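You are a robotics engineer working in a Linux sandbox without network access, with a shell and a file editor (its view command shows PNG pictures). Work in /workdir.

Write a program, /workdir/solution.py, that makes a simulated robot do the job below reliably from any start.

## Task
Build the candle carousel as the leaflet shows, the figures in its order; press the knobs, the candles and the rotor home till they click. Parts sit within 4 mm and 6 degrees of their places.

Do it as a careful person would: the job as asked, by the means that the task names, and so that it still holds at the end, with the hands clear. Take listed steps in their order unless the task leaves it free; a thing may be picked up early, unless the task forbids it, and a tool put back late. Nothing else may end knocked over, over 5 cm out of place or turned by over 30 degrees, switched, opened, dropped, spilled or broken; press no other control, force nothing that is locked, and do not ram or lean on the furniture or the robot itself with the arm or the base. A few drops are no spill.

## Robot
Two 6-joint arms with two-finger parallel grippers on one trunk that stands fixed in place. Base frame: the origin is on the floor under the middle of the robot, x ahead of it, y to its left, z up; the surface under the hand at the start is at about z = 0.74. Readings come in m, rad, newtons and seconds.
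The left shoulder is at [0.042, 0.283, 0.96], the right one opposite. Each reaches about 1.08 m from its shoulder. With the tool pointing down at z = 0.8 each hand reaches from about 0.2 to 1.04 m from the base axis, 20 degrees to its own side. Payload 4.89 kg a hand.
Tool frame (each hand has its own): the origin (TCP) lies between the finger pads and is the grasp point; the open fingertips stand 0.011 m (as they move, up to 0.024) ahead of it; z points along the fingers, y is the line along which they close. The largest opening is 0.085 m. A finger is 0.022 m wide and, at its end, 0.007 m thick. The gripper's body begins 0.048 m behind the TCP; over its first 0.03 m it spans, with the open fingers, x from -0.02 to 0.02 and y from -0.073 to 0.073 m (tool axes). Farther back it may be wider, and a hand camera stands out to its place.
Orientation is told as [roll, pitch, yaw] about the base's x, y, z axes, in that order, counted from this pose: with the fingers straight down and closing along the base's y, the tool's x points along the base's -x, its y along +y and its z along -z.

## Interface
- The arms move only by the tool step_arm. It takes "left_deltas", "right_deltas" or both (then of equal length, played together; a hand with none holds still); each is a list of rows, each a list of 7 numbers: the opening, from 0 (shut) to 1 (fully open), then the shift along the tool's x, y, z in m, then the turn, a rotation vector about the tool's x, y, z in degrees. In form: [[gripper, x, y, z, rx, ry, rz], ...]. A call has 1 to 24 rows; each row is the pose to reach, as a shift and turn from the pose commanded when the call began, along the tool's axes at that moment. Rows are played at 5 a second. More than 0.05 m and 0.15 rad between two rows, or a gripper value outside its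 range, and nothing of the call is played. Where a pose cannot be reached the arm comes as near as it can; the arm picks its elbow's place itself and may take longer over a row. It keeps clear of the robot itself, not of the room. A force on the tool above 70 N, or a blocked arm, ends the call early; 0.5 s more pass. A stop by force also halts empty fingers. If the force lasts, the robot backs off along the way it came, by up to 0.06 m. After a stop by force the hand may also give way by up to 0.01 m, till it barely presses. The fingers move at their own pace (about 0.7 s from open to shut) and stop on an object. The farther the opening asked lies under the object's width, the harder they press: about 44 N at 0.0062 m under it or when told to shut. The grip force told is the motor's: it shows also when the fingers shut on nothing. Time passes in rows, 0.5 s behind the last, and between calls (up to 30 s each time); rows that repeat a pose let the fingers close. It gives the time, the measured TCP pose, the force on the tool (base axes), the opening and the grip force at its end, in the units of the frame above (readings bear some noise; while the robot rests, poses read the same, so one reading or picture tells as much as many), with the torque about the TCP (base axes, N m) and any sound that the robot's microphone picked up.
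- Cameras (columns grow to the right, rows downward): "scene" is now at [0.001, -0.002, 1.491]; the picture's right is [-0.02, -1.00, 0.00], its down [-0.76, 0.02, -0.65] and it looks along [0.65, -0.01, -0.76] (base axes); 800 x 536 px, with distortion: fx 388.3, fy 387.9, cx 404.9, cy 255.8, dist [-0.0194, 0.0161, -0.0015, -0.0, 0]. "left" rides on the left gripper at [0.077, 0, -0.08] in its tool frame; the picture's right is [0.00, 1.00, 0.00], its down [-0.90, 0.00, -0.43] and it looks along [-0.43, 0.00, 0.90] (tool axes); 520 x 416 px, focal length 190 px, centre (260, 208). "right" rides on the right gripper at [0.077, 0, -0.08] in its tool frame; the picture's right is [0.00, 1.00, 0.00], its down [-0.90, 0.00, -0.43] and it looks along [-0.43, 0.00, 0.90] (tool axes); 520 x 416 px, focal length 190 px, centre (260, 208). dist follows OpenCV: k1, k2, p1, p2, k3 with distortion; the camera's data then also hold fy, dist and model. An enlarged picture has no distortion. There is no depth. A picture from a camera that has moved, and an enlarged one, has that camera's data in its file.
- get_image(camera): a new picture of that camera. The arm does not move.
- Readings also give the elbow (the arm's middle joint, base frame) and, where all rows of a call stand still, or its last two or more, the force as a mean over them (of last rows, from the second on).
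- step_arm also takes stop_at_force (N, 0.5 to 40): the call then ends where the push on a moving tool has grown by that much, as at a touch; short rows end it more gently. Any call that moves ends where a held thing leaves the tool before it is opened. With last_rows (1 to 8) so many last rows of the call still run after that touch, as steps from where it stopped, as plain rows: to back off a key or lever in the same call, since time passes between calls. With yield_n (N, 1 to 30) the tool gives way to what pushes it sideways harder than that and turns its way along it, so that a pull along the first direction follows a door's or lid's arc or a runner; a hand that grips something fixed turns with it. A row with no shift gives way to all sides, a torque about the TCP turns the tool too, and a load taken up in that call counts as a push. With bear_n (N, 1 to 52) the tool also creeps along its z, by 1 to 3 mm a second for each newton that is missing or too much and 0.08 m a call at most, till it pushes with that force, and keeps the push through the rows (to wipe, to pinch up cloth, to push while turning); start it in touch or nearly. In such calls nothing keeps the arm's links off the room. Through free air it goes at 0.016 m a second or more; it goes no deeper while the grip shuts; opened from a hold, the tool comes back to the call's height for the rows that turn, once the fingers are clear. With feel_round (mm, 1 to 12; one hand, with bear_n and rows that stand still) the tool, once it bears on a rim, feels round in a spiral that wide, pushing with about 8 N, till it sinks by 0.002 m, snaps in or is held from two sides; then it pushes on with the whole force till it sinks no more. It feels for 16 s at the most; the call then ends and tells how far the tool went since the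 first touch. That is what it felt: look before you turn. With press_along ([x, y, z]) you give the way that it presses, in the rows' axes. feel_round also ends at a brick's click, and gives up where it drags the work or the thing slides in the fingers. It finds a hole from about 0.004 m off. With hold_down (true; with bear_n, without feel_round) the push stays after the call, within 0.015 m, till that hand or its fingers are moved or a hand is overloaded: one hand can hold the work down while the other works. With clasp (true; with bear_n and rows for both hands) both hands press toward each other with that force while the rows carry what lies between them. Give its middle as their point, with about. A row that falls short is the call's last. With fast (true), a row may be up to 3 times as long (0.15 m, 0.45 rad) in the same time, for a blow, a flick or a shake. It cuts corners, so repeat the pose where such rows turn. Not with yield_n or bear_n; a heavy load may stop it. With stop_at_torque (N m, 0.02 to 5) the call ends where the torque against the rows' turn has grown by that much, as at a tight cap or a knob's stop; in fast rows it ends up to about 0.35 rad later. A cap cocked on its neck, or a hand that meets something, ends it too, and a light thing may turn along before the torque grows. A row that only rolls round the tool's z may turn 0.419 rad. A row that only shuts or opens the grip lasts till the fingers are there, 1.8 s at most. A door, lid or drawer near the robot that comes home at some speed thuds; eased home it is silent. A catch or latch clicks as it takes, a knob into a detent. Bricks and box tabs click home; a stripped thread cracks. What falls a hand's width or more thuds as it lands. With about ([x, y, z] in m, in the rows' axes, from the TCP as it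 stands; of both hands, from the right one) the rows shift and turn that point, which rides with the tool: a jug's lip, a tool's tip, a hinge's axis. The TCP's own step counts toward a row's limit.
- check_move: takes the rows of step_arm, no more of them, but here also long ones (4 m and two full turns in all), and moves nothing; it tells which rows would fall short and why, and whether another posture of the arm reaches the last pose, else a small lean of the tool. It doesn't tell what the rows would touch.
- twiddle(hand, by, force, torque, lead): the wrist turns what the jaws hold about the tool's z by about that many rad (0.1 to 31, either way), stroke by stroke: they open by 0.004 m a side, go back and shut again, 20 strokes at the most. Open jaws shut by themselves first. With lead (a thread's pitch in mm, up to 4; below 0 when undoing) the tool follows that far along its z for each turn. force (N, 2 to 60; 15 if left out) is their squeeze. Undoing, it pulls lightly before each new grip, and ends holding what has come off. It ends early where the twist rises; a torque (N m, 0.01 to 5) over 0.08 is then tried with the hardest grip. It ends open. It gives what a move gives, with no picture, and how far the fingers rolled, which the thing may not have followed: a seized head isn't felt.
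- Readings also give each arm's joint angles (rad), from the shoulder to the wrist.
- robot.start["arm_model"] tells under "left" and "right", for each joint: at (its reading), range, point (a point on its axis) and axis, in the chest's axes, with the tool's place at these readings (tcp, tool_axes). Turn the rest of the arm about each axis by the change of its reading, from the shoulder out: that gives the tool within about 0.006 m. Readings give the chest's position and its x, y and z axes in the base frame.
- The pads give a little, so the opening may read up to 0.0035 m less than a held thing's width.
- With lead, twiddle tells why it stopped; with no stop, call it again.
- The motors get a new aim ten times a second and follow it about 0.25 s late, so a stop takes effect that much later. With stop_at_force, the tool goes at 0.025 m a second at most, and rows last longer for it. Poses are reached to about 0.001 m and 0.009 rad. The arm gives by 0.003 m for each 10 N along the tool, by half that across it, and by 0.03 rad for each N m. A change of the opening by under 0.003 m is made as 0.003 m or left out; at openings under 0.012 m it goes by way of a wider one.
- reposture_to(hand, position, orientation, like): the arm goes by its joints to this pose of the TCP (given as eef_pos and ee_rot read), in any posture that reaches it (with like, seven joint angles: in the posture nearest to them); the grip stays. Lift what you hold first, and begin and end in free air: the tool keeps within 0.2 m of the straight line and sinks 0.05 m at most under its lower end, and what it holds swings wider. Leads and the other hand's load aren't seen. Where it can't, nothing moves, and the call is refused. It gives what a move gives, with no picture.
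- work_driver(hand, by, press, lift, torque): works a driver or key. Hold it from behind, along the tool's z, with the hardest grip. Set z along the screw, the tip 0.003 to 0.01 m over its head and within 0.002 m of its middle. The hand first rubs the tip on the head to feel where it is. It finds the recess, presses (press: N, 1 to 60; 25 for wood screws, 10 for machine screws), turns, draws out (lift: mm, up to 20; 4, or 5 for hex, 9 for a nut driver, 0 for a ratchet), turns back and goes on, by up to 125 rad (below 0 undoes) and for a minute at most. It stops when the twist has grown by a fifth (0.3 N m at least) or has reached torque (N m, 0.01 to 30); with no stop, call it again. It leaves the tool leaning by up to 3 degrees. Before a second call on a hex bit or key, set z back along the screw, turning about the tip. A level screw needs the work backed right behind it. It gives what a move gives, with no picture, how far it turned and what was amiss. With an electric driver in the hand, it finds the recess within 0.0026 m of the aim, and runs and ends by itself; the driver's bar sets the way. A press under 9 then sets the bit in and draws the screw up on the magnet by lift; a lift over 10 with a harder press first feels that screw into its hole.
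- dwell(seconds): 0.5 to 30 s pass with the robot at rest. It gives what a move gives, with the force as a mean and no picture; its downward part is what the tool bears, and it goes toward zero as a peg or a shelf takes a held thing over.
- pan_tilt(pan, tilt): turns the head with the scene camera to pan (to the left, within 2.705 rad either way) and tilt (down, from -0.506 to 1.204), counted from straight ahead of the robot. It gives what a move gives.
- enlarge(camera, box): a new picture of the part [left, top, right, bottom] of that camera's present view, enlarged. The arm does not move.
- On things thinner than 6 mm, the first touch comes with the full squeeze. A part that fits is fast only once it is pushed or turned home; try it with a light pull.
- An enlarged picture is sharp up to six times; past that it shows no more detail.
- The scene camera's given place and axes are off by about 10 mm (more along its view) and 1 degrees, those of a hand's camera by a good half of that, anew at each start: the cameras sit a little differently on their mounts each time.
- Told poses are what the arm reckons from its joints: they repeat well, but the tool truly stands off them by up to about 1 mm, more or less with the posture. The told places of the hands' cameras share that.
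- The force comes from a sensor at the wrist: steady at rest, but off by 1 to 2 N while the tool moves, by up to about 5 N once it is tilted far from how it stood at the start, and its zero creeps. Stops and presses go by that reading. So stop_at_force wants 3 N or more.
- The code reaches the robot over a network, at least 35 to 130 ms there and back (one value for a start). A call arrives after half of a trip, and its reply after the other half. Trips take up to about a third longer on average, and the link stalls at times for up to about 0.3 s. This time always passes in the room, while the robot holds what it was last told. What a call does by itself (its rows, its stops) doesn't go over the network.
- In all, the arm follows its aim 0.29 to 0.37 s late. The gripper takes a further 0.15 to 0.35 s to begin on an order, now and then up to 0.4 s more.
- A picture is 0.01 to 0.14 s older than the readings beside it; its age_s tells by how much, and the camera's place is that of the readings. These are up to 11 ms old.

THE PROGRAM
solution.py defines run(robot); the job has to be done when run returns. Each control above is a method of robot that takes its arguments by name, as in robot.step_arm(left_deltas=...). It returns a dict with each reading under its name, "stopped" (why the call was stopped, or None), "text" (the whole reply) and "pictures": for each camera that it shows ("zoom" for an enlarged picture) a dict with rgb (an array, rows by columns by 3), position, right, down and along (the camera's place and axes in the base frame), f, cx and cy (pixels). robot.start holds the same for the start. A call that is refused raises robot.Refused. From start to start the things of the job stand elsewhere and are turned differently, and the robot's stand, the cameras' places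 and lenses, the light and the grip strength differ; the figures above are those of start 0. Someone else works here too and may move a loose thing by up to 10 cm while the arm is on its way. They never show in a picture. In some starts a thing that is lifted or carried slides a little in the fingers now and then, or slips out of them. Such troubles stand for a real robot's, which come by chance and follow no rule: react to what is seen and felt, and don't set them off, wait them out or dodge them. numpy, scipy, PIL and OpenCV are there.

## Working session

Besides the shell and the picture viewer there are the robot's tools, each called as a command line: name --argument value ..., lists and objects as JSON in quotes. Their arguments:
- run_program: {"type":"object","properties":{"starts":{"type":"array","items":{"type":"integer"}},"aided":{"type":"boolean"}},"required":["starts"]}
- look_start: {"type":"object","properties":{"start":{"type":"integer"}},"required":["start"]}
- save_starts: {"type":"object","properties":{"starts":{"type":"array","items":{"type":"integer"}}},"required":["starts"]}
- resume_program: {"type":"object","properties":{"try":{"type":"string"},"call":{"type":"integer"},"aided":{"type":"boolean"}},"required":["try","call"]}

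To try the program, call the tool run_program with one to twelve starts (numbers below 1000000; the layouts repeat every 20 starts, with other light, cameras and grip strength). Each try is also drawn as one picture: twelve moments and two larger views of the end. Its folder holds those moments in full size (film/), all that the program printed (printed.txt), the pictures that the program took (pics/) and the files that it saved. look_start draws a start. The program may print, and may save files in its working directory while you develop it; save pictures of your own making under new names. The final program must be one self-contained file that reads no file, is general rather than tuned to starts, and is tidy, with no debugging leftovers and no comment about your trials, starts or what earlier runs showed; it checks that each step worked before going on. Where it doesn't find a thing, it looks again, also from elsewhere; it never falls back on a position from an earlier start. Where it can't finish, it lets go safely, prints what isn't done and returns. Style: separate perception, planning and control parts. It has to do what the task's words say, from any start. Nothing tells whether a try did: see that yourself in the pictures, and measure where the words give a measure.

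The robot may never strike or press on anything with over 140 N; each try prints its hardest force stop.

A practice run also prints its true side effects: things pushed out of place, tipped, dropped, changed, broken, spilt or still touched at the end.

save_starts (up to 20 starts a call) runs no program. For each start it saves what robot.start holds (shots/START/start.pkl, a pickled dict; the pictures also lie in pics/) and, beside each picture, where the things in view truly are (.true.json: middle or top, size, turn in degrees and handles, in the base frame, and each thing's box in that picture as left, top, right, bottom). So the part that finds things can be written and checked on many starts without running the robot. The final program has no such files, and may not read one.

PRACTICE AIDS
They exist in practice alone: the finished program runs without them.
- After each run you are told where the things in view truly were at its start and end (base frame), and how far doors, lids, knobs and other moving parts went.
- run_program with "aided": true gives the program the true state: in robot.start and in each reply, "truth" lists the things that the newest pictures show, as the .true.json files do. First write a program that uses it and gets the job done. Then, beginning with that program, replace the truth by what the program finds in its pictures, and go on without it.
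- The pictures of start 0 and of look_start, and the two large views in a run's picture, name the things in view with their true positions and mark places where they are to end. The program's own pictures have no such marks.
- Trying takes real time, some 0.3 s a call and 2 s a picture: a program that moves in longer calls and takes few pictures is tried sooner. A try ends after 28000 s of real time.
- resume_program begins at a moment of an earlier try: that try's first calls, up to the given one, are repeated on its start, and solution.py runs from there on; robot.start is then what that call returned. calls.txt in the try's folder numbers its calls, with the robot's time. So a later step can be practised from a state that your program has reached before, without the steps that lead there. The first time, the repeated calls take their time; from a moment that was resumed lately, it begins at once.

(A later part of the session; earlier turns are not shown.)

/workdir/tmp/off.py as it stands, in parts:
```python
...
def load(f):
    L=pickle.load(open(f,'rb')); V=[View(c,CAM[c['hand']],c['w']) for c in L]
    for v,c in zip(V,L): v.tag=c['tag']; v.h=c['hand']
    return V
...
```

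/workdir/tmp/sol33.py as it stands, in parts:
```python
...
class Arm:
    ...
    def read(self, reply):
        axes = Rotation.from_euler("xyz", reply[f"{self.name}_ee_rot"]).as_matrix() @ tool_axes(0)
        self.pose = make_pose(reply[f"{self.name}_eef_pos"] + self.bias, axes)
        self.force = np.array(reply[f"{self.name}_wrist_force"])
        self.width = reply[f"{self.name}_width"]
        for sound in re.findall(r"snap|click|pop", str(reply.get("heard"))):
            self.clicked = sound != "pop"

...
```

```bash
cd /workdir && cp -r src tmp/src_v9 && cat tmp/dev.py tmp/topple.py tmp/ed.py tmp/st.py; grep -n "def nearest_turn" -A12 src/*.py; ls runs | tail -20; df -h /workdir | tail -1
```

```text
# ---- development footer (never in the final file)
import pickle, sys, time, traceback, io
np.set_printoptions(precision=1,suppress=True,linewidth=200)
DEV=dict(resume=None,stop=None,verbose=True)
KINDS={k.name:k for k in list(globals().values()) if isinstance(k,Kind)}
class Proxy:
    def __init__(s,robot,n=0): s._r=robot; s.n=n; s.start=robot.start; s.Refused=robot.Refused; s.log=[]; s.last=None; s.pics={}
    def __getattr__(s,name):
        f=getattr(s._r,name)
        def call(**kw):
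            r=f(**kw); s.n+=1; s.last=r
            for p in r.get('pictures',{}).values(): p['n']=s.n; s.pics[s.n]=cv2.imencode('.jpg',p['rgb'][...,::-1],[cv2.IMWRITE_JPEG_QUALITY,98,cv2.IMWRITE_JPEG_SAMPLING_FACTOR,cv2.IMWRITE_JPEG_SAMPLING_FACTOR_444])[1]
            s.log.append((s.n,name,kw,{k:({c:{a:b for a,b in p.items() if a!='rgb'} for c,p in v.items()} if k=='pictures' else v) for k,v in r.items()}))
            if name not in('enlarge','get_image'):
                odd=[l for l in r['text'].split('\n') if not l.startswith(('t:','left_','right_','chest','head pan','left joints','right joints'))]
                odd=[l for l in odd if 'by as much as was asked' not in l and not l.startswith(('hardest press','stops so far'))]
                if odd: say('  !',' | '.join(odd)[:400])
            return r
        return call
PX=[None]; FITS=[]
def say(*a): print('[%d]'%PX[0].n,*a)
class P_(pickle.Pickler):
    def persistent_id(s,o):
        if isinstance(o,Proxy): return 'robot'
        if isinstance(o,Kind): return 'k'+o.name
        if isinstance(o,Step): return 's%d'%LEAFLET.index(o)
        if isinstance(o,type) and globals().get(o.__name__) is o: return 'c'+o.__name__
class U_(pickle.Unpickler):
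    def persistent_load(s,p): return PX[0] if p=='robot' else KINDS[p[1:]] if p[0]=='k' else LEAFLET[int(p[1:])] if p[0]=='s' else globals()[p[1:]]
def dvec(a,b): return np.r_[(b[:3,3]-a[:3,3])*1000,turn_vector(b[:3,:3]@a[:3,:3].T)/DEG]
def eul(T):
    a=Rotation.from_matrix(T[:3,:3]@tool_axes(0)).as_euler('ZXY')/DEG; return '%.0f/%.0f/%.0f'%(a[0],-a[2],a[1])
_vinit=View.__init__
def vinit(s,picture,camera,opening,load=None):
    _vinit(s,picture,camera,opening,load); s.rec=dict(n=picture.get('n'),pic={k:v for k,v in picture.items() if k!='rgb'},opening=opening,load=load and (load.kind.name,load.pose))
View.__init__=vinit
def vrec(v): return dict(v.rec,mount=v.camera.mount,corr=v.camera.correction.copy(),tone=v.camera.table_tone)
_fit=fit
def fit(thing,views,freedom,start=None,slack=1.5*MM,others=()):
    r=_fit(thing,views,freedom,start,slack,others); who=sys._getframe(1).f_code.co_name
    if who=='measure_seated': thing=sys._getframe(1).f_locals['part']
    if len(views)<15 and who!='recalibrate' and sys._getframe(2).f_code.co_name!='<genexpr>':
        FITS.append(dict(n=PX[0].n,who=who,kind=thing.kind.name,prior=thing.pose,start=start,pose=r.pose,q=r.quality,freedom=freedom,slack=slack,views=[vrec(v) for v in views],others=[(o.kind.name,o.pose) for o in others]))
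        if DEV['verbose']: say('  fit#%d'%(len(FITS)-1),who,thing.kind.name,'q%.2f'%r.quality,dvec(thing.pose,r.pose))
    return r
_cal=calibrate
def calibrate(views,base,*a):
    r=_cal(views,base,*a); camera=views[0].camera
    if len(views)<10:
        FITS.append(dict(n=PX[0].n,who='cal',kind='base',prior=base.pose,pose=r.pose,q=r.quality,views=[vrec(v) for v in views],others=[]))
        say('  cal',len(views),'q%.2f'%r.quality,dvec(base.pose,r.pose),dvec(np.eye(4),camera.correction))
    return r
def wrap_method(cls,name,before=None,after=None):
    f=getattr(cls,name)
    def g(s,*a,**k):
        if before: before(s,*a,**k)
        r=f(s,*a,**k)
        if after: after(s,r,*a,**k)
        return r
    setattr(cls,name,g)
def where(s): return (inverse(W[0].scene.base.pose)@s.carried.pose)[:3,3]*1000
wrap_method(Arm,'sink',after=lambda s,r,*a:say('  sink',r,'F',s.force,'part',where(s)))
def after_play(s,r,poses,**o):
    if DEV['verbose'] and s.load and (o.get('stop_at_force')==6 or not r) or sys._getframe(2).f_code.co_name=='press':
        h=vis(s.pose)
        if s.load and W[0].scene: h=(inverse(W[0].scene.base.pose)@s.carried.pose)[:3,3]*1000
        say('  play',len(poses),o.get('stop_at_force',''),r,'F',s.force,'w%.1f'%(s.width*1000),'err',dvec(s.aim,s.pose)[:3],'part',h)
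wrap_method(Arm,'play',after=after_play)
wrap_method(Builder,'plan',after=lambda s,r,part,*a:r and say(' plan',part.kind.name,r.arm.name,'pick',eul(part.pose@r.grasp.pick),'place',eul(r.goal@r.grasp.hold),'cost %.1f'%r.cost,'' if r.to_seat else 'STAGING'))
class Halt(BaseException): pass
def before_build(s,step):
    i=LEAFLET.index(step); say('STEP',i,step.kind.name,'t=%.0f'%PX[0].last['t'] if PX[0].last and 't' in PX[0].last else '')
    with open('state_%d.pkl'%i,'wb') as f: P_(f).dump((PX[0].n,s))
    if DEV['stop']==i: raise Halt
wrap_method(Builder,'build',before=before_build,after=lambda s,r,step:say(' built',step.kind.name,dvec(np.eye(4),inverse(s.scene.seat(step))@s.scene.built[step].pose)[:3],'lean %.1f'%(lean_of(s.scene.built[step].pose)/DEG)))
W=[None]
def after_watch(s,r,arm,step,*a):
    T=s.scene.built[step.host].pose; out=unit(T[:3,:3]@(np.array(step.place)*(1,1,0))); d=(arm.carried.pose-s.scene.seat(step))[:3,3]*1000
    say('  peg tipped %.1f'%(r*1000),'fig out/on/up',np.array([d@out,d@np.cross(T[:3,2],out),d@T[:3,2]-10]),'lean %.1f'%(lean_of(T)/DEG),'z %.1f'%(vis(T)[2]))
wrap_method(Builder,'watch_peg',after=after_watch)
_open=Scene.open_steps.fget
Scene.open_steps=property(lambda s:[x for x in _open(s) if DEV.get('only') is None or LEAFLET.index(x) in DEV['only']])
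def vis(T): return (inverse(W[0].scene.base.pose)@T)[:3,3]*1000
wrap_method(Scene,'is_home',after=lambda s,r,step:say('  home' if r else '  NOT HOME',step.kind.name,dvec(np.eye(4),inverse(s.seat(step))@s.built[step].pose)))
wrap_method(Scene,'undo',before=lambda s,step:say('  UNDO',step.kind.name))
wrap_method(Builder,'press_from_above',after=lambda s,r,step:say('  TOP PRESS',step.kind.name,r.clicked))
NREC=[0]
def before_recover(s,trouble):
    NREC[0]+=1
    with open('state_r%d.pkl'%NREC[0],'wb') as f: P_(f).dump((PX[0].n,s))
    if NREC[0]>DEV.get('maxrec',99): raise Halt
def after_recover(s,r,trouble):
    say(' recovered; loose:','WANTED' if s.scene.wanted and not s.working_arm.load else '',[k.name for k in s.scene.wanted])
    if DEV.get('halt_lost') and s.scene.wanted and not s.working_arm.load: raise Halt
wrap_method(Job,'recover',before=before_recover,after=after_recover)
STOCK=[]
def before_stock(s,views,*a):
    STOCK.append(1)
    with open('stock_%d.pkl'%len(STOCK),'wb') as f: P_(f).dump((PX[0].n,(s,[vrec(v) for v in views])))
wrap_method(Scene,'take_stock',before=before_stock)
def after_confirm(s,r,part,views):
    new=[t for t in s.loose if t.kind is part.kind and np.linalg.norm(t.middle-part.middle)<.02]
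    say('  CONFIRM',part.kind.name,len(views),(part.middle*1000).round(),'lean %.0f q%.2f'%(lean_of(part.pose)/DEG,part.quality),'->',[((t.middle*1000).round().tolist(),round(lean_of(t.pose)/DEG),round(float(t.quality),2)) for t in new])
    with open('confirm_%d.pkl'%PX[0].n,'wb') as f: P_(f).dump((PX[0].n,(s,part,[vrec(v) for v in views])))
wrap_method(Scene,'confirm',after=after_confirm)
wrap_method(Builder,'__init__',after=lambda s,r,*a:W.__setitem__(0,s))
SLIP={}; RNG=[None]; NSLIP=Counter()
def after_grip(s,r,arm,part,grasp):
    k=part.kind.name; SLIP.pop(arm,None)
    if RNG[0].random()<DEV.get('slip',0) and k in DEV.get('slip_kinds',[k]) and NSLIP[k]<DEV.get('slip_max',1)*sum(x.kind is part.kind for x in LEAFLET):
        SLIP[arm]=int(RNG[0].integers(*DEV.get('slip_rows',(3,15)))); NSLIP[k]+=1
wrap_method(Builder,'grip',after=after_grip)
_play=Arm.play
def play(s,poses,**o):
    if s.load and s in SLIP:
        k=SLIP[s]
        if k>=len(poses): SLIP[s]-=len(poses)
        else:
            del SLIP[s]; d=s.deltas(poses[:k+3])
            for row in d[s.name+'_deltas'][k:]: row[0]=min(1,(s.width+.008)/FULL_OPENING)
            s.read(s.robot.step_arm(**d)); s.aim=s.pose; part,s.load=s.carried,None
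            say('  FORCED SLIP',part.kind.name,(part.middle*1000).round())
            raise Slip(f"the {part.kind.name} slipped out of the fingers",part)
    return _play(s,poses,**o)
Arm.play=play
_run=run
def run(robot):
    PX[0]=px=Proxy(robot); t0=time.time(); out=sys.stdout; sys.stdout=buf=io.StringIO()
    RNG[0]=np.random.default_rng(int(robot.start['pictures']['scene']['rgb'].sum())+DEV.get('seed',0))
    try:
        if DEV.get('exp'): DEV['exp'](px)
        elif DEV['resume']:
            d,i=DEV['resume']; px.n,w=U_(open('/workdir/runs/%s/state_%d.pkl'%(d,i),'rb')).load(); W[0]=w
            w.work(); w.finish()
        else: _run(px)
    except Halt: pass
    except Exception:
        print(traceback.format_exc()[-DEV.get('tb',300):]); P_(open('state_err.pkl','wb')).dump((px.n,W[0]))
    if PX[0].last: print('END t=%.0f'%max(e[3].get('t',0) for e in px.log), 'open',[x.kind.name for x in W[0].scene.open_steps] if W[0].scene else None)
    sys.stdout=out; print(''.join(l for l in buf.getvalue().splitlines(True) if any(w in l for w in DEV.get('keys',('!','Trouble','Error','Not done','NOT'))))[-700:]); open('full.txt','w').write(buf.getvalue())
    print('real %.0f s, cpu %.0f, calls %d, pics %d'%(time.time()-t0,time.process_time(),px.n,len(px.pics)))
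    pickle.dump(dict(log=px.log,pics=px.pics,fits=FITS,start={k:v for k,v in px.start.items() if k!='pictures'}),open('log.pkl','wb'))
def peek(arm,tag):
    if not DEV.get('peek') or not arm.load or arm.load.kind.name not in DEV['peek'] or abs(arm.pose[2,2])>.8: return
    px=PX[0]; p=px.start['pictures']['scene']; T=told_pose(p); foot=arm.carried.pose[:3,3]
    l=transform(inverse(T),foot+UP*.02); u,v=l[:2]/l[2]*p['f']+(p['cx'],p['cy'])
    r=px._r.enlarge(camera='scene',box=[int(u-66),int(v-44),int(u+67),int(v+45)]); px.n+=1
    cv2.imwrite('peek_%d.jpg'%px.n,r['pictures']['zoom']['rgb'][...,::-1])
    tr=[t for t in r.get('truth',[]) if arm.load.kind.name in str(t) or 'bearing' in str(t)]
    say('  PEEK',tag,'model mid',(arm.carried.middle*1000).round(1),'foot',(foot*1000).round(1),str(tr)[:600])
wrap_method(Arm,'sink',before=lambda s,*a:peek(s,'hover'),after=lambda s,r,*a:peek(s,'sunk'))
DEV['only']=[0,1,2,3]; DEV['keys']=('Trouble','Error','END'); DEV['maxrec']=0
def tr(tag):
    px=PX[0]; p=px.start['pictures']['scene']; T=told_pose(p); c=W[0].scene.base.middle+UP*.06
    l=transform(inverse(T),c); u,v=l[:2]/l[2]*p['f']+(p['cx'],p['cy'])
    r=px._r.enlarge(camera='scene',box=[int(u-100),int(v-67),int(u+100),int(v+67)]); px.n+=1
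    cv2.imwrite('peek_%d.jpg'%px.n,r['pictures']['zoom']['rgb'][...,::-1])
    T=r.get('truth',[]); T=T['things'] if isinstance(T,dict) else T
    say('TR ',tag,*['%s %s %s'%(t['name'].split()[-1][:4],(np.array(t['centre'])*1000).round().astype(int),t.get('tilt')) for t in T if t['name'].split()[-1] in ('bearing','spindle','turntable','gnome')]); return {t['name'].split()[-1]:t for t in T}
_lg=Builder.let_go
def let_go(self,arm,push=0.0):
    if arm.load.kind is not GNOME or TURNTABLE_STEP not in self.scene.built: return _lg(self,arm,push)
    tr('held')
    arm.play([at_height(arm.aim, max(arm.aim[2, 3], arm.pose[2, 3] - push))])
    part, arm.load, arm.target = arm.carried, None, None
    arm.set_fingers(arm.width + RELEASE_PLAY); tr('open')
    arm.move(shifted(arm.aim, UP * 0.03), stride=0.01); tr('up'); PX[0].dwell(seconds=2); T=tr('late')
    arm.move(shifted(arm.aim,-.05*arm.aim[:3,2]),stride=.01); arm.move(at_height(arm.aim,1.05)); arm.set_fingers(0)
    T=tr('clear'); c=np.array(T['spindle']['centre']); b=self.scene.base.pose[:3,3]+UP*.0234; top=b+2*(c-b); d=unit((c-b)*(1,1,0))
    yaw=wrap(heading(d)+np.pi/2,np.pi); axes=tool_axes(yaw)
    p=top-d*.018+UP*.018
    arm.move(make_pose(p+UP*.1,axes)); arm.move(make_pose(p,axes),stride=.01)
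    for k in range(1,22):
        arm.move(make_pose(p+d*(.004+.002*k),axes),stride=.001); T=tr('push %d'%(2*k))
        if T.get('spindle',{}).get('tilt',0)>25: break
    raise Halt
Builder.let_go=let_go
def sub(f,a,b,n=1):
    f='/workdir/'+f; t=open(f).read(); assert t.count(a)>=1,(f,a); open(f,'w').write(t.replace(a,b,n))
def redef(f,start,end,new):
    """replace from the line starting with `start` up to (not including) `end` (None: EOF)"""
    f='/workdir/'+f; t=open(f).read(); i=t.index(start); j=t.index(end,i+1) if end else len(t); open(f,'w').write(t[:i]+new+t[j:])
# offline: exec the dev build and load a state pickle
import os,sys; os.environ['OMP_NUM_THREADS']='1'
import types
M=types.ModuleType('<run_path>'); sys.modules['<run_path>']=M
exec(compile(open('/workdir/solution.py').read(),'solution.py','exec'),M.__dict__)
globals().update({k:v for k,v in M.__dict__.items() if not k.startswith('__')})
class _PX: n=0; last=None
PX[0]=_PX()
def state(run,i):
    return U_(open('/workdir/runs/%s/state_%s.pkl'%(run,i),'rb')).load()[1]
def getlog(s): return pickle.load(open('/workdir/runs/%s/log.pkl'%s,'rb'))
def pose_at(L,n,name):
    r=[e for e in L['log'] if e[0]<=n and e[1]!='enlarge'][-1][3]
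    return make_pose(r[name+'_eef_pos'],Rotation.from_euler('xyz',r[name+'_ee_rot']).as_matrix()@tool_axes(0))
Scene.refuted=[]
src/search.py:138:def nearest_turn(thing, pose):
src/search.py-139-    """Of the poses in which a thing looks the same, the one that is turned most like this pose."""
src/search.py-140-    yaw = heading((inverse(thing.pose) @ pose)[:3, 0])
src/search.py-141-    return thing.pose @ upright((0, 0, 0), yaw - wrap(yaw, 2 * np.pi / thing.kind.symmetry))
src/search.py-142-
src/search.py-143-
src/search.py-144-def find_base(cameras, views):
src/search.py-145-    """Finds the base and uses it to correct the cameras' mounts."""
src/search.py-146-    for camera in cameras:
src/search.py-147-        camera.table_tone = table_tone([view for view in views if view.camera is camera])
src/search.py-148-    for rough in candidates(BASE, False, views, TABLE_HEIGHT, 3):
src/search.py-149-        sightings = []
src/search.py-150-        for camera in cameras:
031_start37
031_start40
031_start41
031_start50
031_start51
031_start52
031_start53
032_start41
033_start41
033_start42
033_start43
033_start44
033_start45
033_start46
033_start47
033_start48
033_start49
034_start47
034_start67
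035_start47
/dev/vda        252G  8.9G   73G  11% /
```

```bash
cd /workdir && cat tmp/calls.py; python tmp/calls.py 033_start44 322 350 | cut -c1-260; grep -n "^\[3[2-6][0-9]\]\|Trouble" runs/033_start44/full.txt | cut -c1-250 | head -50
```

```text
import pickle,numpy as np,sys
np.set_printoptions(precision=3,suppress=True,linewidth=200)
L=pickle.load(open('/workdir/runs/%s/log.pkl'%sys.argv[1],'rb')); lo,hi=int(sys.argv[2]),int(sys.argv[3])
for n,name,kw,r in L['log']:
    if lo<=n<=hi and name=='step_arm':
        h=[k for k in kw if k.endswith('deltas')][0].split('_')[0]
        print(n,h,len(kw[h+'_deltas']),'t%.1f'%r['t'],np.round(r[h+'_eef_pos'],4),np.round(np.degrees(r[h+'_ee_rot']),1),'F',np.round(r[h+'_wrist_force'],1),'w%.1f'%(r[h+'_width']*1e3),'last',np.round(kw[h+'_deltas'][-1],3),(r['stopped'] or '')[:60])
    elif lo<=n<=hi and name!='enlarge': print(n,name,kw,r['stopped'])
322 right 20 t479.1 [ 0.537 -0.396  0.858] [  0.  -20.1  89.9] F [ 0.8 -0.1  0. ] w84.7 last [  1.      0.001   0.001  -0.    -30.831  -0.033 -84.616] 
324 right 24 t484.9 [ 0.764 -0.396  0.88 ] [-0.2 35.2  0. ] F [-0.1 -1.  -0.2] w85.2 last [  1.     -0.007  -0.226  -0.021 -12.099  42.919  92.072] 
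326 right 17 t494.6 [ 0.501 -0.333  0.816] [-13.4  54.   27.8] F [-0.2 -0.3 -1.1] w34.1 last [  0.4     0.178   0.064   0.203  32.662  16.349 -22.003] 
328 right 3 t495.9 [ 0.544 -0.387  0.826] [-13.3  54.   27.8] F [-0.7 -0.1 -1.5] w34.1 last [ 0.4   -0.    -0.07  -0.    -0.014  0.019  0.027] 
330 right 19 t499.2 [ 0.539 -0.384  0.828] [-94.6   6.5  -7.9] F [-0.3  1.5 -2.4] w34.1 last [ 0.4    0.004  0.01   0.003 89.204 -1.042 91.792] stopped in row 13 (right hand): the arm was blocked (hand on
331 right 24 t504.5 [ 0.539 -0.384  0.935] [-94.6   6.6  -8. ] F [ 0.1  1.5 -2.3] w34.1 last [ 0.4    0.013 -0.117  0.009  0.     0.     0.   ] 
332 right 24 t505.3 [ 0.539 -0.384  0.934] [-94.6   6.6  -8. ] F [ 0.   1.4 -2.6] w34.1 last [ 0.4    0.013 -0.117  0.009  0.     0.     0.   ] 
333 right 7 t506.1 [ 0.539 -0.384  0.934] [-94.6   6.5  -8. ] F [ 0.1  1.4 -2.4] w34.1 last [ 0.4    0.004 -0.034  0.003  0.     0.     0.   ] 
334 right 20 t507.2 [ 0.539 -0.384  0.935] [-94.6   6.5  -8. ] F [-0.1  1.3 -2.3] w34.1 last [  0.4     0.005  -0.024  -0.051 -18.005 -39.76  -34.575] 
335 right 1 t508.8 [ 0.576 -0.398  0.873] [-94.5  -2.    4.4] F [ -5.6 -22.8 -34.6] w61.9 last [1. 0. 0. 0. 0. 0. 0.] stopped in row 1 (right hand): the force on the tool passed 
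336 right 1 t510.6 [ 0.467 -0.266  0.867] [-98.1  16.8  34.5] F [-103.9 -211.7 -108.6] w55.9 last [1. 0. 0. 0. 0. 0. 0.] stopped in row 1 (right hand): the force on the tool passed 
337 right 1 t520.4 [ 0.348 -0.225  0.889] [-97.3  35.5  51.7] F [  11.2 -351.6   82.3] w55.2 last [1. 0. 0. 0. 0. 0. 0.] stopped in row 1 (right hand): the force on the tool passed 
338 right 1 t526.0 [ 0.348 -0.224  0.889] [-97.2  35.7  51.7] F [  24.7 -345.9   44.9] w53.5 last [1. 0. 0. 0. 0. 0. 0.] stopped in row 1 (right hand): the force on the tool passed 
339 right 24 t529.8 [ 0.348 -0.224  0.889] [-97.2  35.8  51.7] F [  27.8 -344.9   38. ] w53.5 last [ 1.     0.068 -0.095  0.012  0.     0.     0.   ] stopped in row 1 (right hand): the force on the tool passed 
340 right 24 t530.9 [ 0.348 -0.224  0.889] [-97.2  35.8  51.7] F [  27.7 -345.1   38.1] w53.5 last [  1.      0.024  -0.088   0.074 -13.839 -32.615 -16.462] stopped in row 1 (right hand): the force on the tool passed 
341 right 1 t533.8 [ 0.348 -0.224  0.889] [-97.2  35.8  51.7] F [  11.8 -364.6   40.5] w53.5 last [1. 0. 0. 0. 0. 0. 0.] stopped in row 1 (right hand): the force on the tool passed 
342 right 1 t539.1 [ 0.348 -0.224  0.889] [-97.2  36.   51.7] F [  22.9 -357.4   31.6] w53.5 last [1. 0. 0. 0. 0. 0. 0.] stopped in row 1 (right hand): the force on the tool passed 
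343 right 1 t543.3 [ 0.348 -0.224  0.889] [-97.2  36.1  51.7] F [  27.3 -355.5   33.4] w53.5 last [1. 0. 0. 0. 0. 0. 0.] stopped in row 1 (right hand): the force on the tool passed 
344 right 1 t548.6 [ 0.348 -0.224  0.889] [-97.2  36.1  51.7] F [  29.9 -354.3   37.2] w53.3 last [1. 0. 0. 0. 0. 0. 0.] stopped in row 1 (right hand): the force on the tool passed 
345 right 24 t552.4 [ 0.348 -0.224  0.89 ] [-97.2  36.2  51.7] F [  31.  -354.1   39.5] w53.3 last [ 1.     0.071 -0.096  0.012  0.     0.     0.   ] stopped in row 1 (right hand): the force on the tool passed 
346 right 24 t553.5 [ 0.348 -0.224  0.89 ] [-97.2  36.2  51.7] F [  31.4 -354.4   40.2] w52.8 last [  1.      0.025  -0.088   0.074 -13.765 -32.587 -16.312] stopped in row 1 (right hand): the force on the tool passed 
347 right 1 t555.0 [ 0.348 -0.224  0.89 ] [-97.2  36.2  51.7] F [  31.5 -354.2   41. ] w52.8 last [1. 0. 0. 0. 0. 0. 0.] stopped in row 1 (right hand): the force on the tool passed 
348 right 1 t560.3 [ 0.348 -0.224  0.89 ] [-97.2  36.3  51.7] F [  32.3 -354.1   43.5] w52.3 last [1. 0. 0. 0. 0. 0. 0.] stopped in row 1 (right hand): the force on the tool passed 
349 right 1 t564.5 [ 0.348 -0.224  0.89 ] [-97.2  36.3  51.7] F [  33.1 -353.7   45. ] w52.1 last [1. 0. 0. 0. 0. 0. 0.] stopped in row 1 (right hand): the force on the tool passed 
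350 right 1 t569.3 [ 0.348 -0.224  0.89 ] [-97.2  36.4  51.7] F [  33.3 -354.    46.4] w51.6 last [1. 0. 0. 0. 0. 0. 0.] stopped in row 1 (right hand): the force on the tool passed 
143:Trouble: the snowman slipped out of the fingers.
157:[325]   fit#98 measure_freely snowman q0.80 [-0.3  0.1 -0.3  2.2  0.1 -0.1]
158:[325]   fit#99 measure_freely snowman q0.24 [-1.1  0.2 -0.1  0.5  0.5  1.8]
159:[325]   CONFIRM snowman 4 [ 538. -394.  750.] lean 101 q0.90 -> [([538.0, -394.0, 750.0], 100, 0.8)]
160:[325]  recovered; loose:  []
161:[325] STEP 4 snowman 
162:[325]  plan snowman right pick 39/-55/-8 place 145/41/3 cost 3.6 
163:[329]   fit#100 measure_resting snowman q0.94 [-0.   0.   0.1 -0.2  0.3 -0.1]
164:[330]   ! the right wrist leant on something, up to 42 N | stopped in row 13 (right hand): the arm was blocked (hand on something outside); the commanded pose is now the measured one
165:Trouble: the arm did not arrive.
166:[331]   ! right hand out of reach, approached as far as the arm can: row 23 (row 23: the arm would meet the robot's body; short by 0.007 m and 0.0 rad)
167:[332]   ! right hand out of reach, approached as far as the arm can: row 1 (row 1: the arm would meet the robot's body; short by 0.005 m and 0.0 rad)
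168:[333]   ! right hand out of reach, approached as far as the arm can: row 1 (row 1: the arm would meet the robot's body; short by 0.005 m and 0.0 rad)
169:[334]   ! right hand out of reach, approached as far as the arm can: row 2 (row 2: the arm would meet the robot's body; short by 0.006 m and 0.105 rad)
170:[335]   ! stopped in row 1 (right hand): the force on the tool passed its limit at 309 N (the readings are from after the stop); the commanded pose is now the measured one
171:[336]   ! the right wrist leant on something, up to 512 N | stopped in row 1 (right hand): the force on the tool passed its limit at 381 N (the readings are from after the stop); the commanded pose is now the measured one
172:[337]   ! the right forearm leant on something, up to 583 N | stopped in row 1 (right hand): the force on the tool passed its limit at 412 N (the readings are from after the stop) (forearm on the robot's body); the commanded pose is now the measu
173:[338]   ! the right forearm leant on something, up to 279 N | stopped in row 1 (right hand): the force on the tool passed its limit at 357 N (the readings are from after the stop) (forearm on the robot's body); the commanded pose is now the measu
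174:Trouble: the base was not found.
175:[339]   ! right hand out of reach, approached as far as the arm can: row 1 (row 1: joint 5, 6 at its end (1 is at the shoulder); short by 0.005 m and 0.0 rad) | the right forearm leant on something, up to 276 N | stopped in row 1 (right hand): th
176:[340]   ! right hand out of reach, approached as far as the arm can: row 1 (row 1: joint 5, 6 at its end (1 is at the shoulder); short by 0.005 m and 0.035 rad) | the right forearm leant on something, up to 271 N | stopped in row 1 (right hand): 
177:[341]   ! the right forearm leant on something, up to 386 N | stopped in row 1 (right hand): the force on the tool passed its limit at 370 N (the readings are from after the stop) (forearm on the robot's body); the commanded pose is now the measu
178:[342]   ! the right forearm leant on something, up to 384 N | stopped in row 1 (right hand): the force on the tool passed its limit at 363 N (the readings are from after the stop) (forearm on the robot's body); the commanded pose is now the measu
179:[343]   ! the right forearm leant on something, up to 337 N | stopped in row 1 (right hand): the force on the tool passed its limit at 361 N (the readings are from after the stop) (forearm on the robot's body); the commanded pose is now the measu
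180:[344]   ! the right forearm leant on something, up to 318 N | stopped in row 1 (right hand): the force on the tool passed its limit at 360 N (the readings are from after the stop) (forearm on the robot's body); the commanded pose is now the measu
181:Trouble: the base was not found.
182:[345]   ! right hand out of reach, approached as far as the arm can: row 1 (row 1: joint 5, 6 at its end (1 is at the shoulder); short by 0.005 m and 0.0 rad) | the right forearm leant on something, up to 304 N | stopped in row 1 (right hand): th
183:[346]   ! right hand out of reach, approached as far as the arm can: row 1 (row 1: joint 5, 6 at its end (1 is at the shoulder); short by 0.005 m and 0.035 rad) | the right forearm leant on something, up to 298 N | stopped in row 1 (right hand): 
184:[347]   ! the right forearm leant on something, up to 296 N | stopped in row 1 (right hand): the force on the tool passed its limit at 360 N (the readings are from after the stop) (forearm on the robot's body); the commanded pose is now the measu
185:[348]   ! the right forearm leant on something, up to 294 N | stopped in row 1 (right hand): the force on the tool passed its limit at 361 N (the readings are from after the stop) (forearm on the robot's body); the commanded pose is now the measu
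186:[349]   ! the right forearm leant on something, up to 289 N | stopped in row 1 (right hand): the force on the tool passed its limit at 361 N (the readings are from after the stop) (forearm on the robot's body); the commanded pose is now the measu
187:[350]   ! the right forearm leant on something, up to 286 N | stopped in row 1 (right hand): the force on the tool passed its limit at 361 N (the readings are from after the stop) (forearm on the robot's body); the commanded pose is now the measu
188:Trouble: the base was not found.
189:[351]   ! right hand out of reach, approached as far as the arm can: row 1 (row 1: joint 5, 6 at its end (1 is at the shoulder); short by 0.005 m and 0.0 rad) | the right forearm leant on something, up to 284 N | stopped in row 1 (right hand): th
190:[352]   ! right hand out of reach, approached as far as the arm can: row 1 (row 1: joint 5, 6 at its end (1 is at the shoulder); short by 0.005 m and 0.035 rad) | the right forearm leant on something, up to 282 N | stopped in row 1 (right hand): 
191:[353]   ! the right forearm leant on something, up to 281 N | stopped in row 1 (right hand): the force on the tool passed its limit at 361 N (the readings are from after the stop) (forearm on the robot's body); the commanded pose is now the measu
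192:[354]   ! the right forearm leant on something, up to 281 N | stopped in row 1 (right hand): the force on the tool passed its limit at 361 N (the readings are from after the stop) (forearm on the robot's body); the commanded pose is now the measu
193:[355]   ! the right forearm leant on something, up to 279 N | stopped in row 1 (right hand): the force on the tool passed its limit at 361 N (the readings are from after the stop) (forearm on the robot's body); the commanded pose is now the measu
194:[356]   ! the right forearm leant on something, up to 278 N | stopped in row 1 (right hand): the force on the tool passed its limit at 361 N (the readings are from after the stop) (forearm on the robot's body); the commanded pose is now the measu
195:Trouble: the base was not found.
196:[357]   ! right hand out of reach, approached as far as the arm can: row 1 (row 1: joint 5, 6 at its end (1 is at the shoulder); short by 0.005 m and 0.0 rad) | the right forearm leant on something, up to 277 N | stopped in row 1 (right hand): th
197:[358]   ! right hand out of reach, approached as far as the arm can: row 1 (row 1: joint 5, 6 at its end (1 is at the shoulder); short by 0.005 m and 0.035 rad) | the right forearm leant on something, up to 277 N | stopped in row 1 (right hand): 
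198:[359]   ! the right forearm leant on something, up to 277 N | stopped in row 1 (right hand): the force on the tool passed its limit at 362 N (the readings are from after the stop) (forearm on the robot's body); the commanded pose is now the measu
199:[360]   ! the right forearm leant on something, up to 277 N | stopped in row 1 (right hand): the force on the tool passed its limit at 362 N (the readings are from after the stop) (forearm on the robot's body); the commanded pose is now the measu
200:[361]   ! the right forearm leant on something, up to 278 N | stopped in row 1 (right hand): the force on the tool passed its limit at 362 N (the readings are from after the stop) (forearm on the robot's body); the commanded pose is now the measu
201:[362]   ! the right forearm leant on something, up to 277 N | stopped in row 1 (right hand): the force on the tool passed its limit at 363 N (the readings are from after the stop) (forearm on the robot's body); the commanded pose is now the measu
202:Trouble: the base was not found.
203:[363]   ! right hand out of reach, approached as far as the arm can: row 1 (row 1: joint 5, 6 at its end (1 is at the shoulder); short by 0.005 m and 0.0 rad) | the right forearm leant on something, up to 277 N | stopped in row 1 (right hand): th
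204:[364]   ! right hand out of reach, approached as far as the arm can: row 1 (row 1: joint 5, 6 at its end (1 is at the shoulder); short by 0.005 m and 0.035 rad) | the right forearm leant on something, up to 277 N | stopped in row 1 (right hand): 
205:[365]   ! the right forearm leant on something, up to 277 N | stopped in row 1 (right hand): the force on the tool passed its limit at 364 N (the readings are from after the stop) (forearm on the robot's body); the commanded pose is now the measu
```

```bash
cd /workdir && grep -c "passed its limit\|was blocked" runs/0[23]*/full.txt | grep -v ":0"; grep -c "out of reach" runs/0[23]*/full.txt | grep -v ":0"; grep -c "leant" runs/0[23]*/full.txt | grep -v ":0"
cat > tmp/c1.py <<'E'
import pickle,glob,numpy as np,re
out=[]
for d in sorted(glob.glob('runs/03[0-3]_start*')):
    try: L=pickle.load(open(d+'/log.pkl','rb'))
    except Exception as e: continue
    t=open(d+'/full.txt').read()
    F=[f for f in L['fits'] if f['kind']=='turntable' and f['who'] in('measure_seated','measure_tipped')]
    row=[]
    for m in re.finditer(r'\[(\d+)\]  plan (gnome|snowman|fir) ',t):
        n=int(m.group(1)); a=[f for f in F if f['n']<=n]; b=[f for f in F if f['n']>n]
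        if a and b:
            p=np.array([.036,0,.006,1]); row.append('%s %.1f'%(m.group(2)[0],1000*np.linalg.norm((a[-1]['pose']-b[0]['pose'])@p)))
    print(d[5:],*row)
E
python tmp/c1.py
```

```text
runs/025_start28/full.txt:1
runs/033_start44/full.txt:50
runs/025_start25/full.txt:1
runs/025_start28/full.txt:1
runs/025_start29/full.txt:1
runs/027_start29/full.txt:2
runs/033_start44/full.txt:21
runs/025_start28/full.txt:3
runs/033_start44/full.txt:49
030_start34 g 1.0 s 0.9 f 3.6
030_start35 g 2.9 s 2.3 f 3.0
030_start36 g 1.1 s 0.5 f 5.1 f 2.9
030_start37 g 0.3 g 0.3 s 0.5 f 0.7 f 0.7 f 0.7 f 0.7 f 0.7 f 0.7 f 0.1 f 0.1 f 0.1 f 0.1 f 0.1 f 0.1 f 0.1 f 0.1 f 0.1 f 0.1 f 0.1 f 0.1 f 0.1 f 0.1 f 0.1 f 0.1 f 0.1 f 0.1 f 0.2 f 0.2 f 0.2 f 0.2 f 0.2 f 0.2 f 0.2 f 0.2 f 0.2 f 0.2 f 0.2 f 0.2 f 0.2 f 0.2 f 0.2 f 0.2 f 0.2 f 0.2 f 0.1 f 0.1 f 0.1 f 0.1 f 0.1 f 0.1 f 0.2 f 0.2 f 0.2 f 0.2 f 0.2 f 0.2
030_start38 g 1.2 s 3.1 f 0.9
030_start39 g 0.8 s 2.4 f 3.9
031_start34 g 1.1 s 1.0 f 1.9
031_start37 g 0.6 g 0.6 s 0.6 f 2.2
031_start40 g 1.4 s 1.0 f 1.5
031_start41 g 2.4 s 2.5 f 1.6
031_start50 g 0.5 s 2.3 f 1.8
031_start51 g 1.7 s 0.9 f 1.5
031_start52 g 0.6 s 4.4 f 4.2 f 4.2
031_start53 g 2.3 s 3.1 s 3.1 f 0.3
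033_start41 g 2.2 s 3.1 f 1.6
033_start42 g 0.5 s 1.8 s 1.8 f 5.2
033_start43 g 1.0 s 1.7 f 3.3 f 3.3
033_start44 g 0.9 g 0.9 s 0.3
033_start45 g 2.1 s 1.2 f 1.6
033_start46 g 1.9 g 1.9 s 1.0 f 0.8
033_start47 g 1.4
033_start48 g 0.3 g 0.3 s 0.7 s 0.6 f 2.3
033_start49 g 1.5 s 1.5 f 3.9 f 3.9
```

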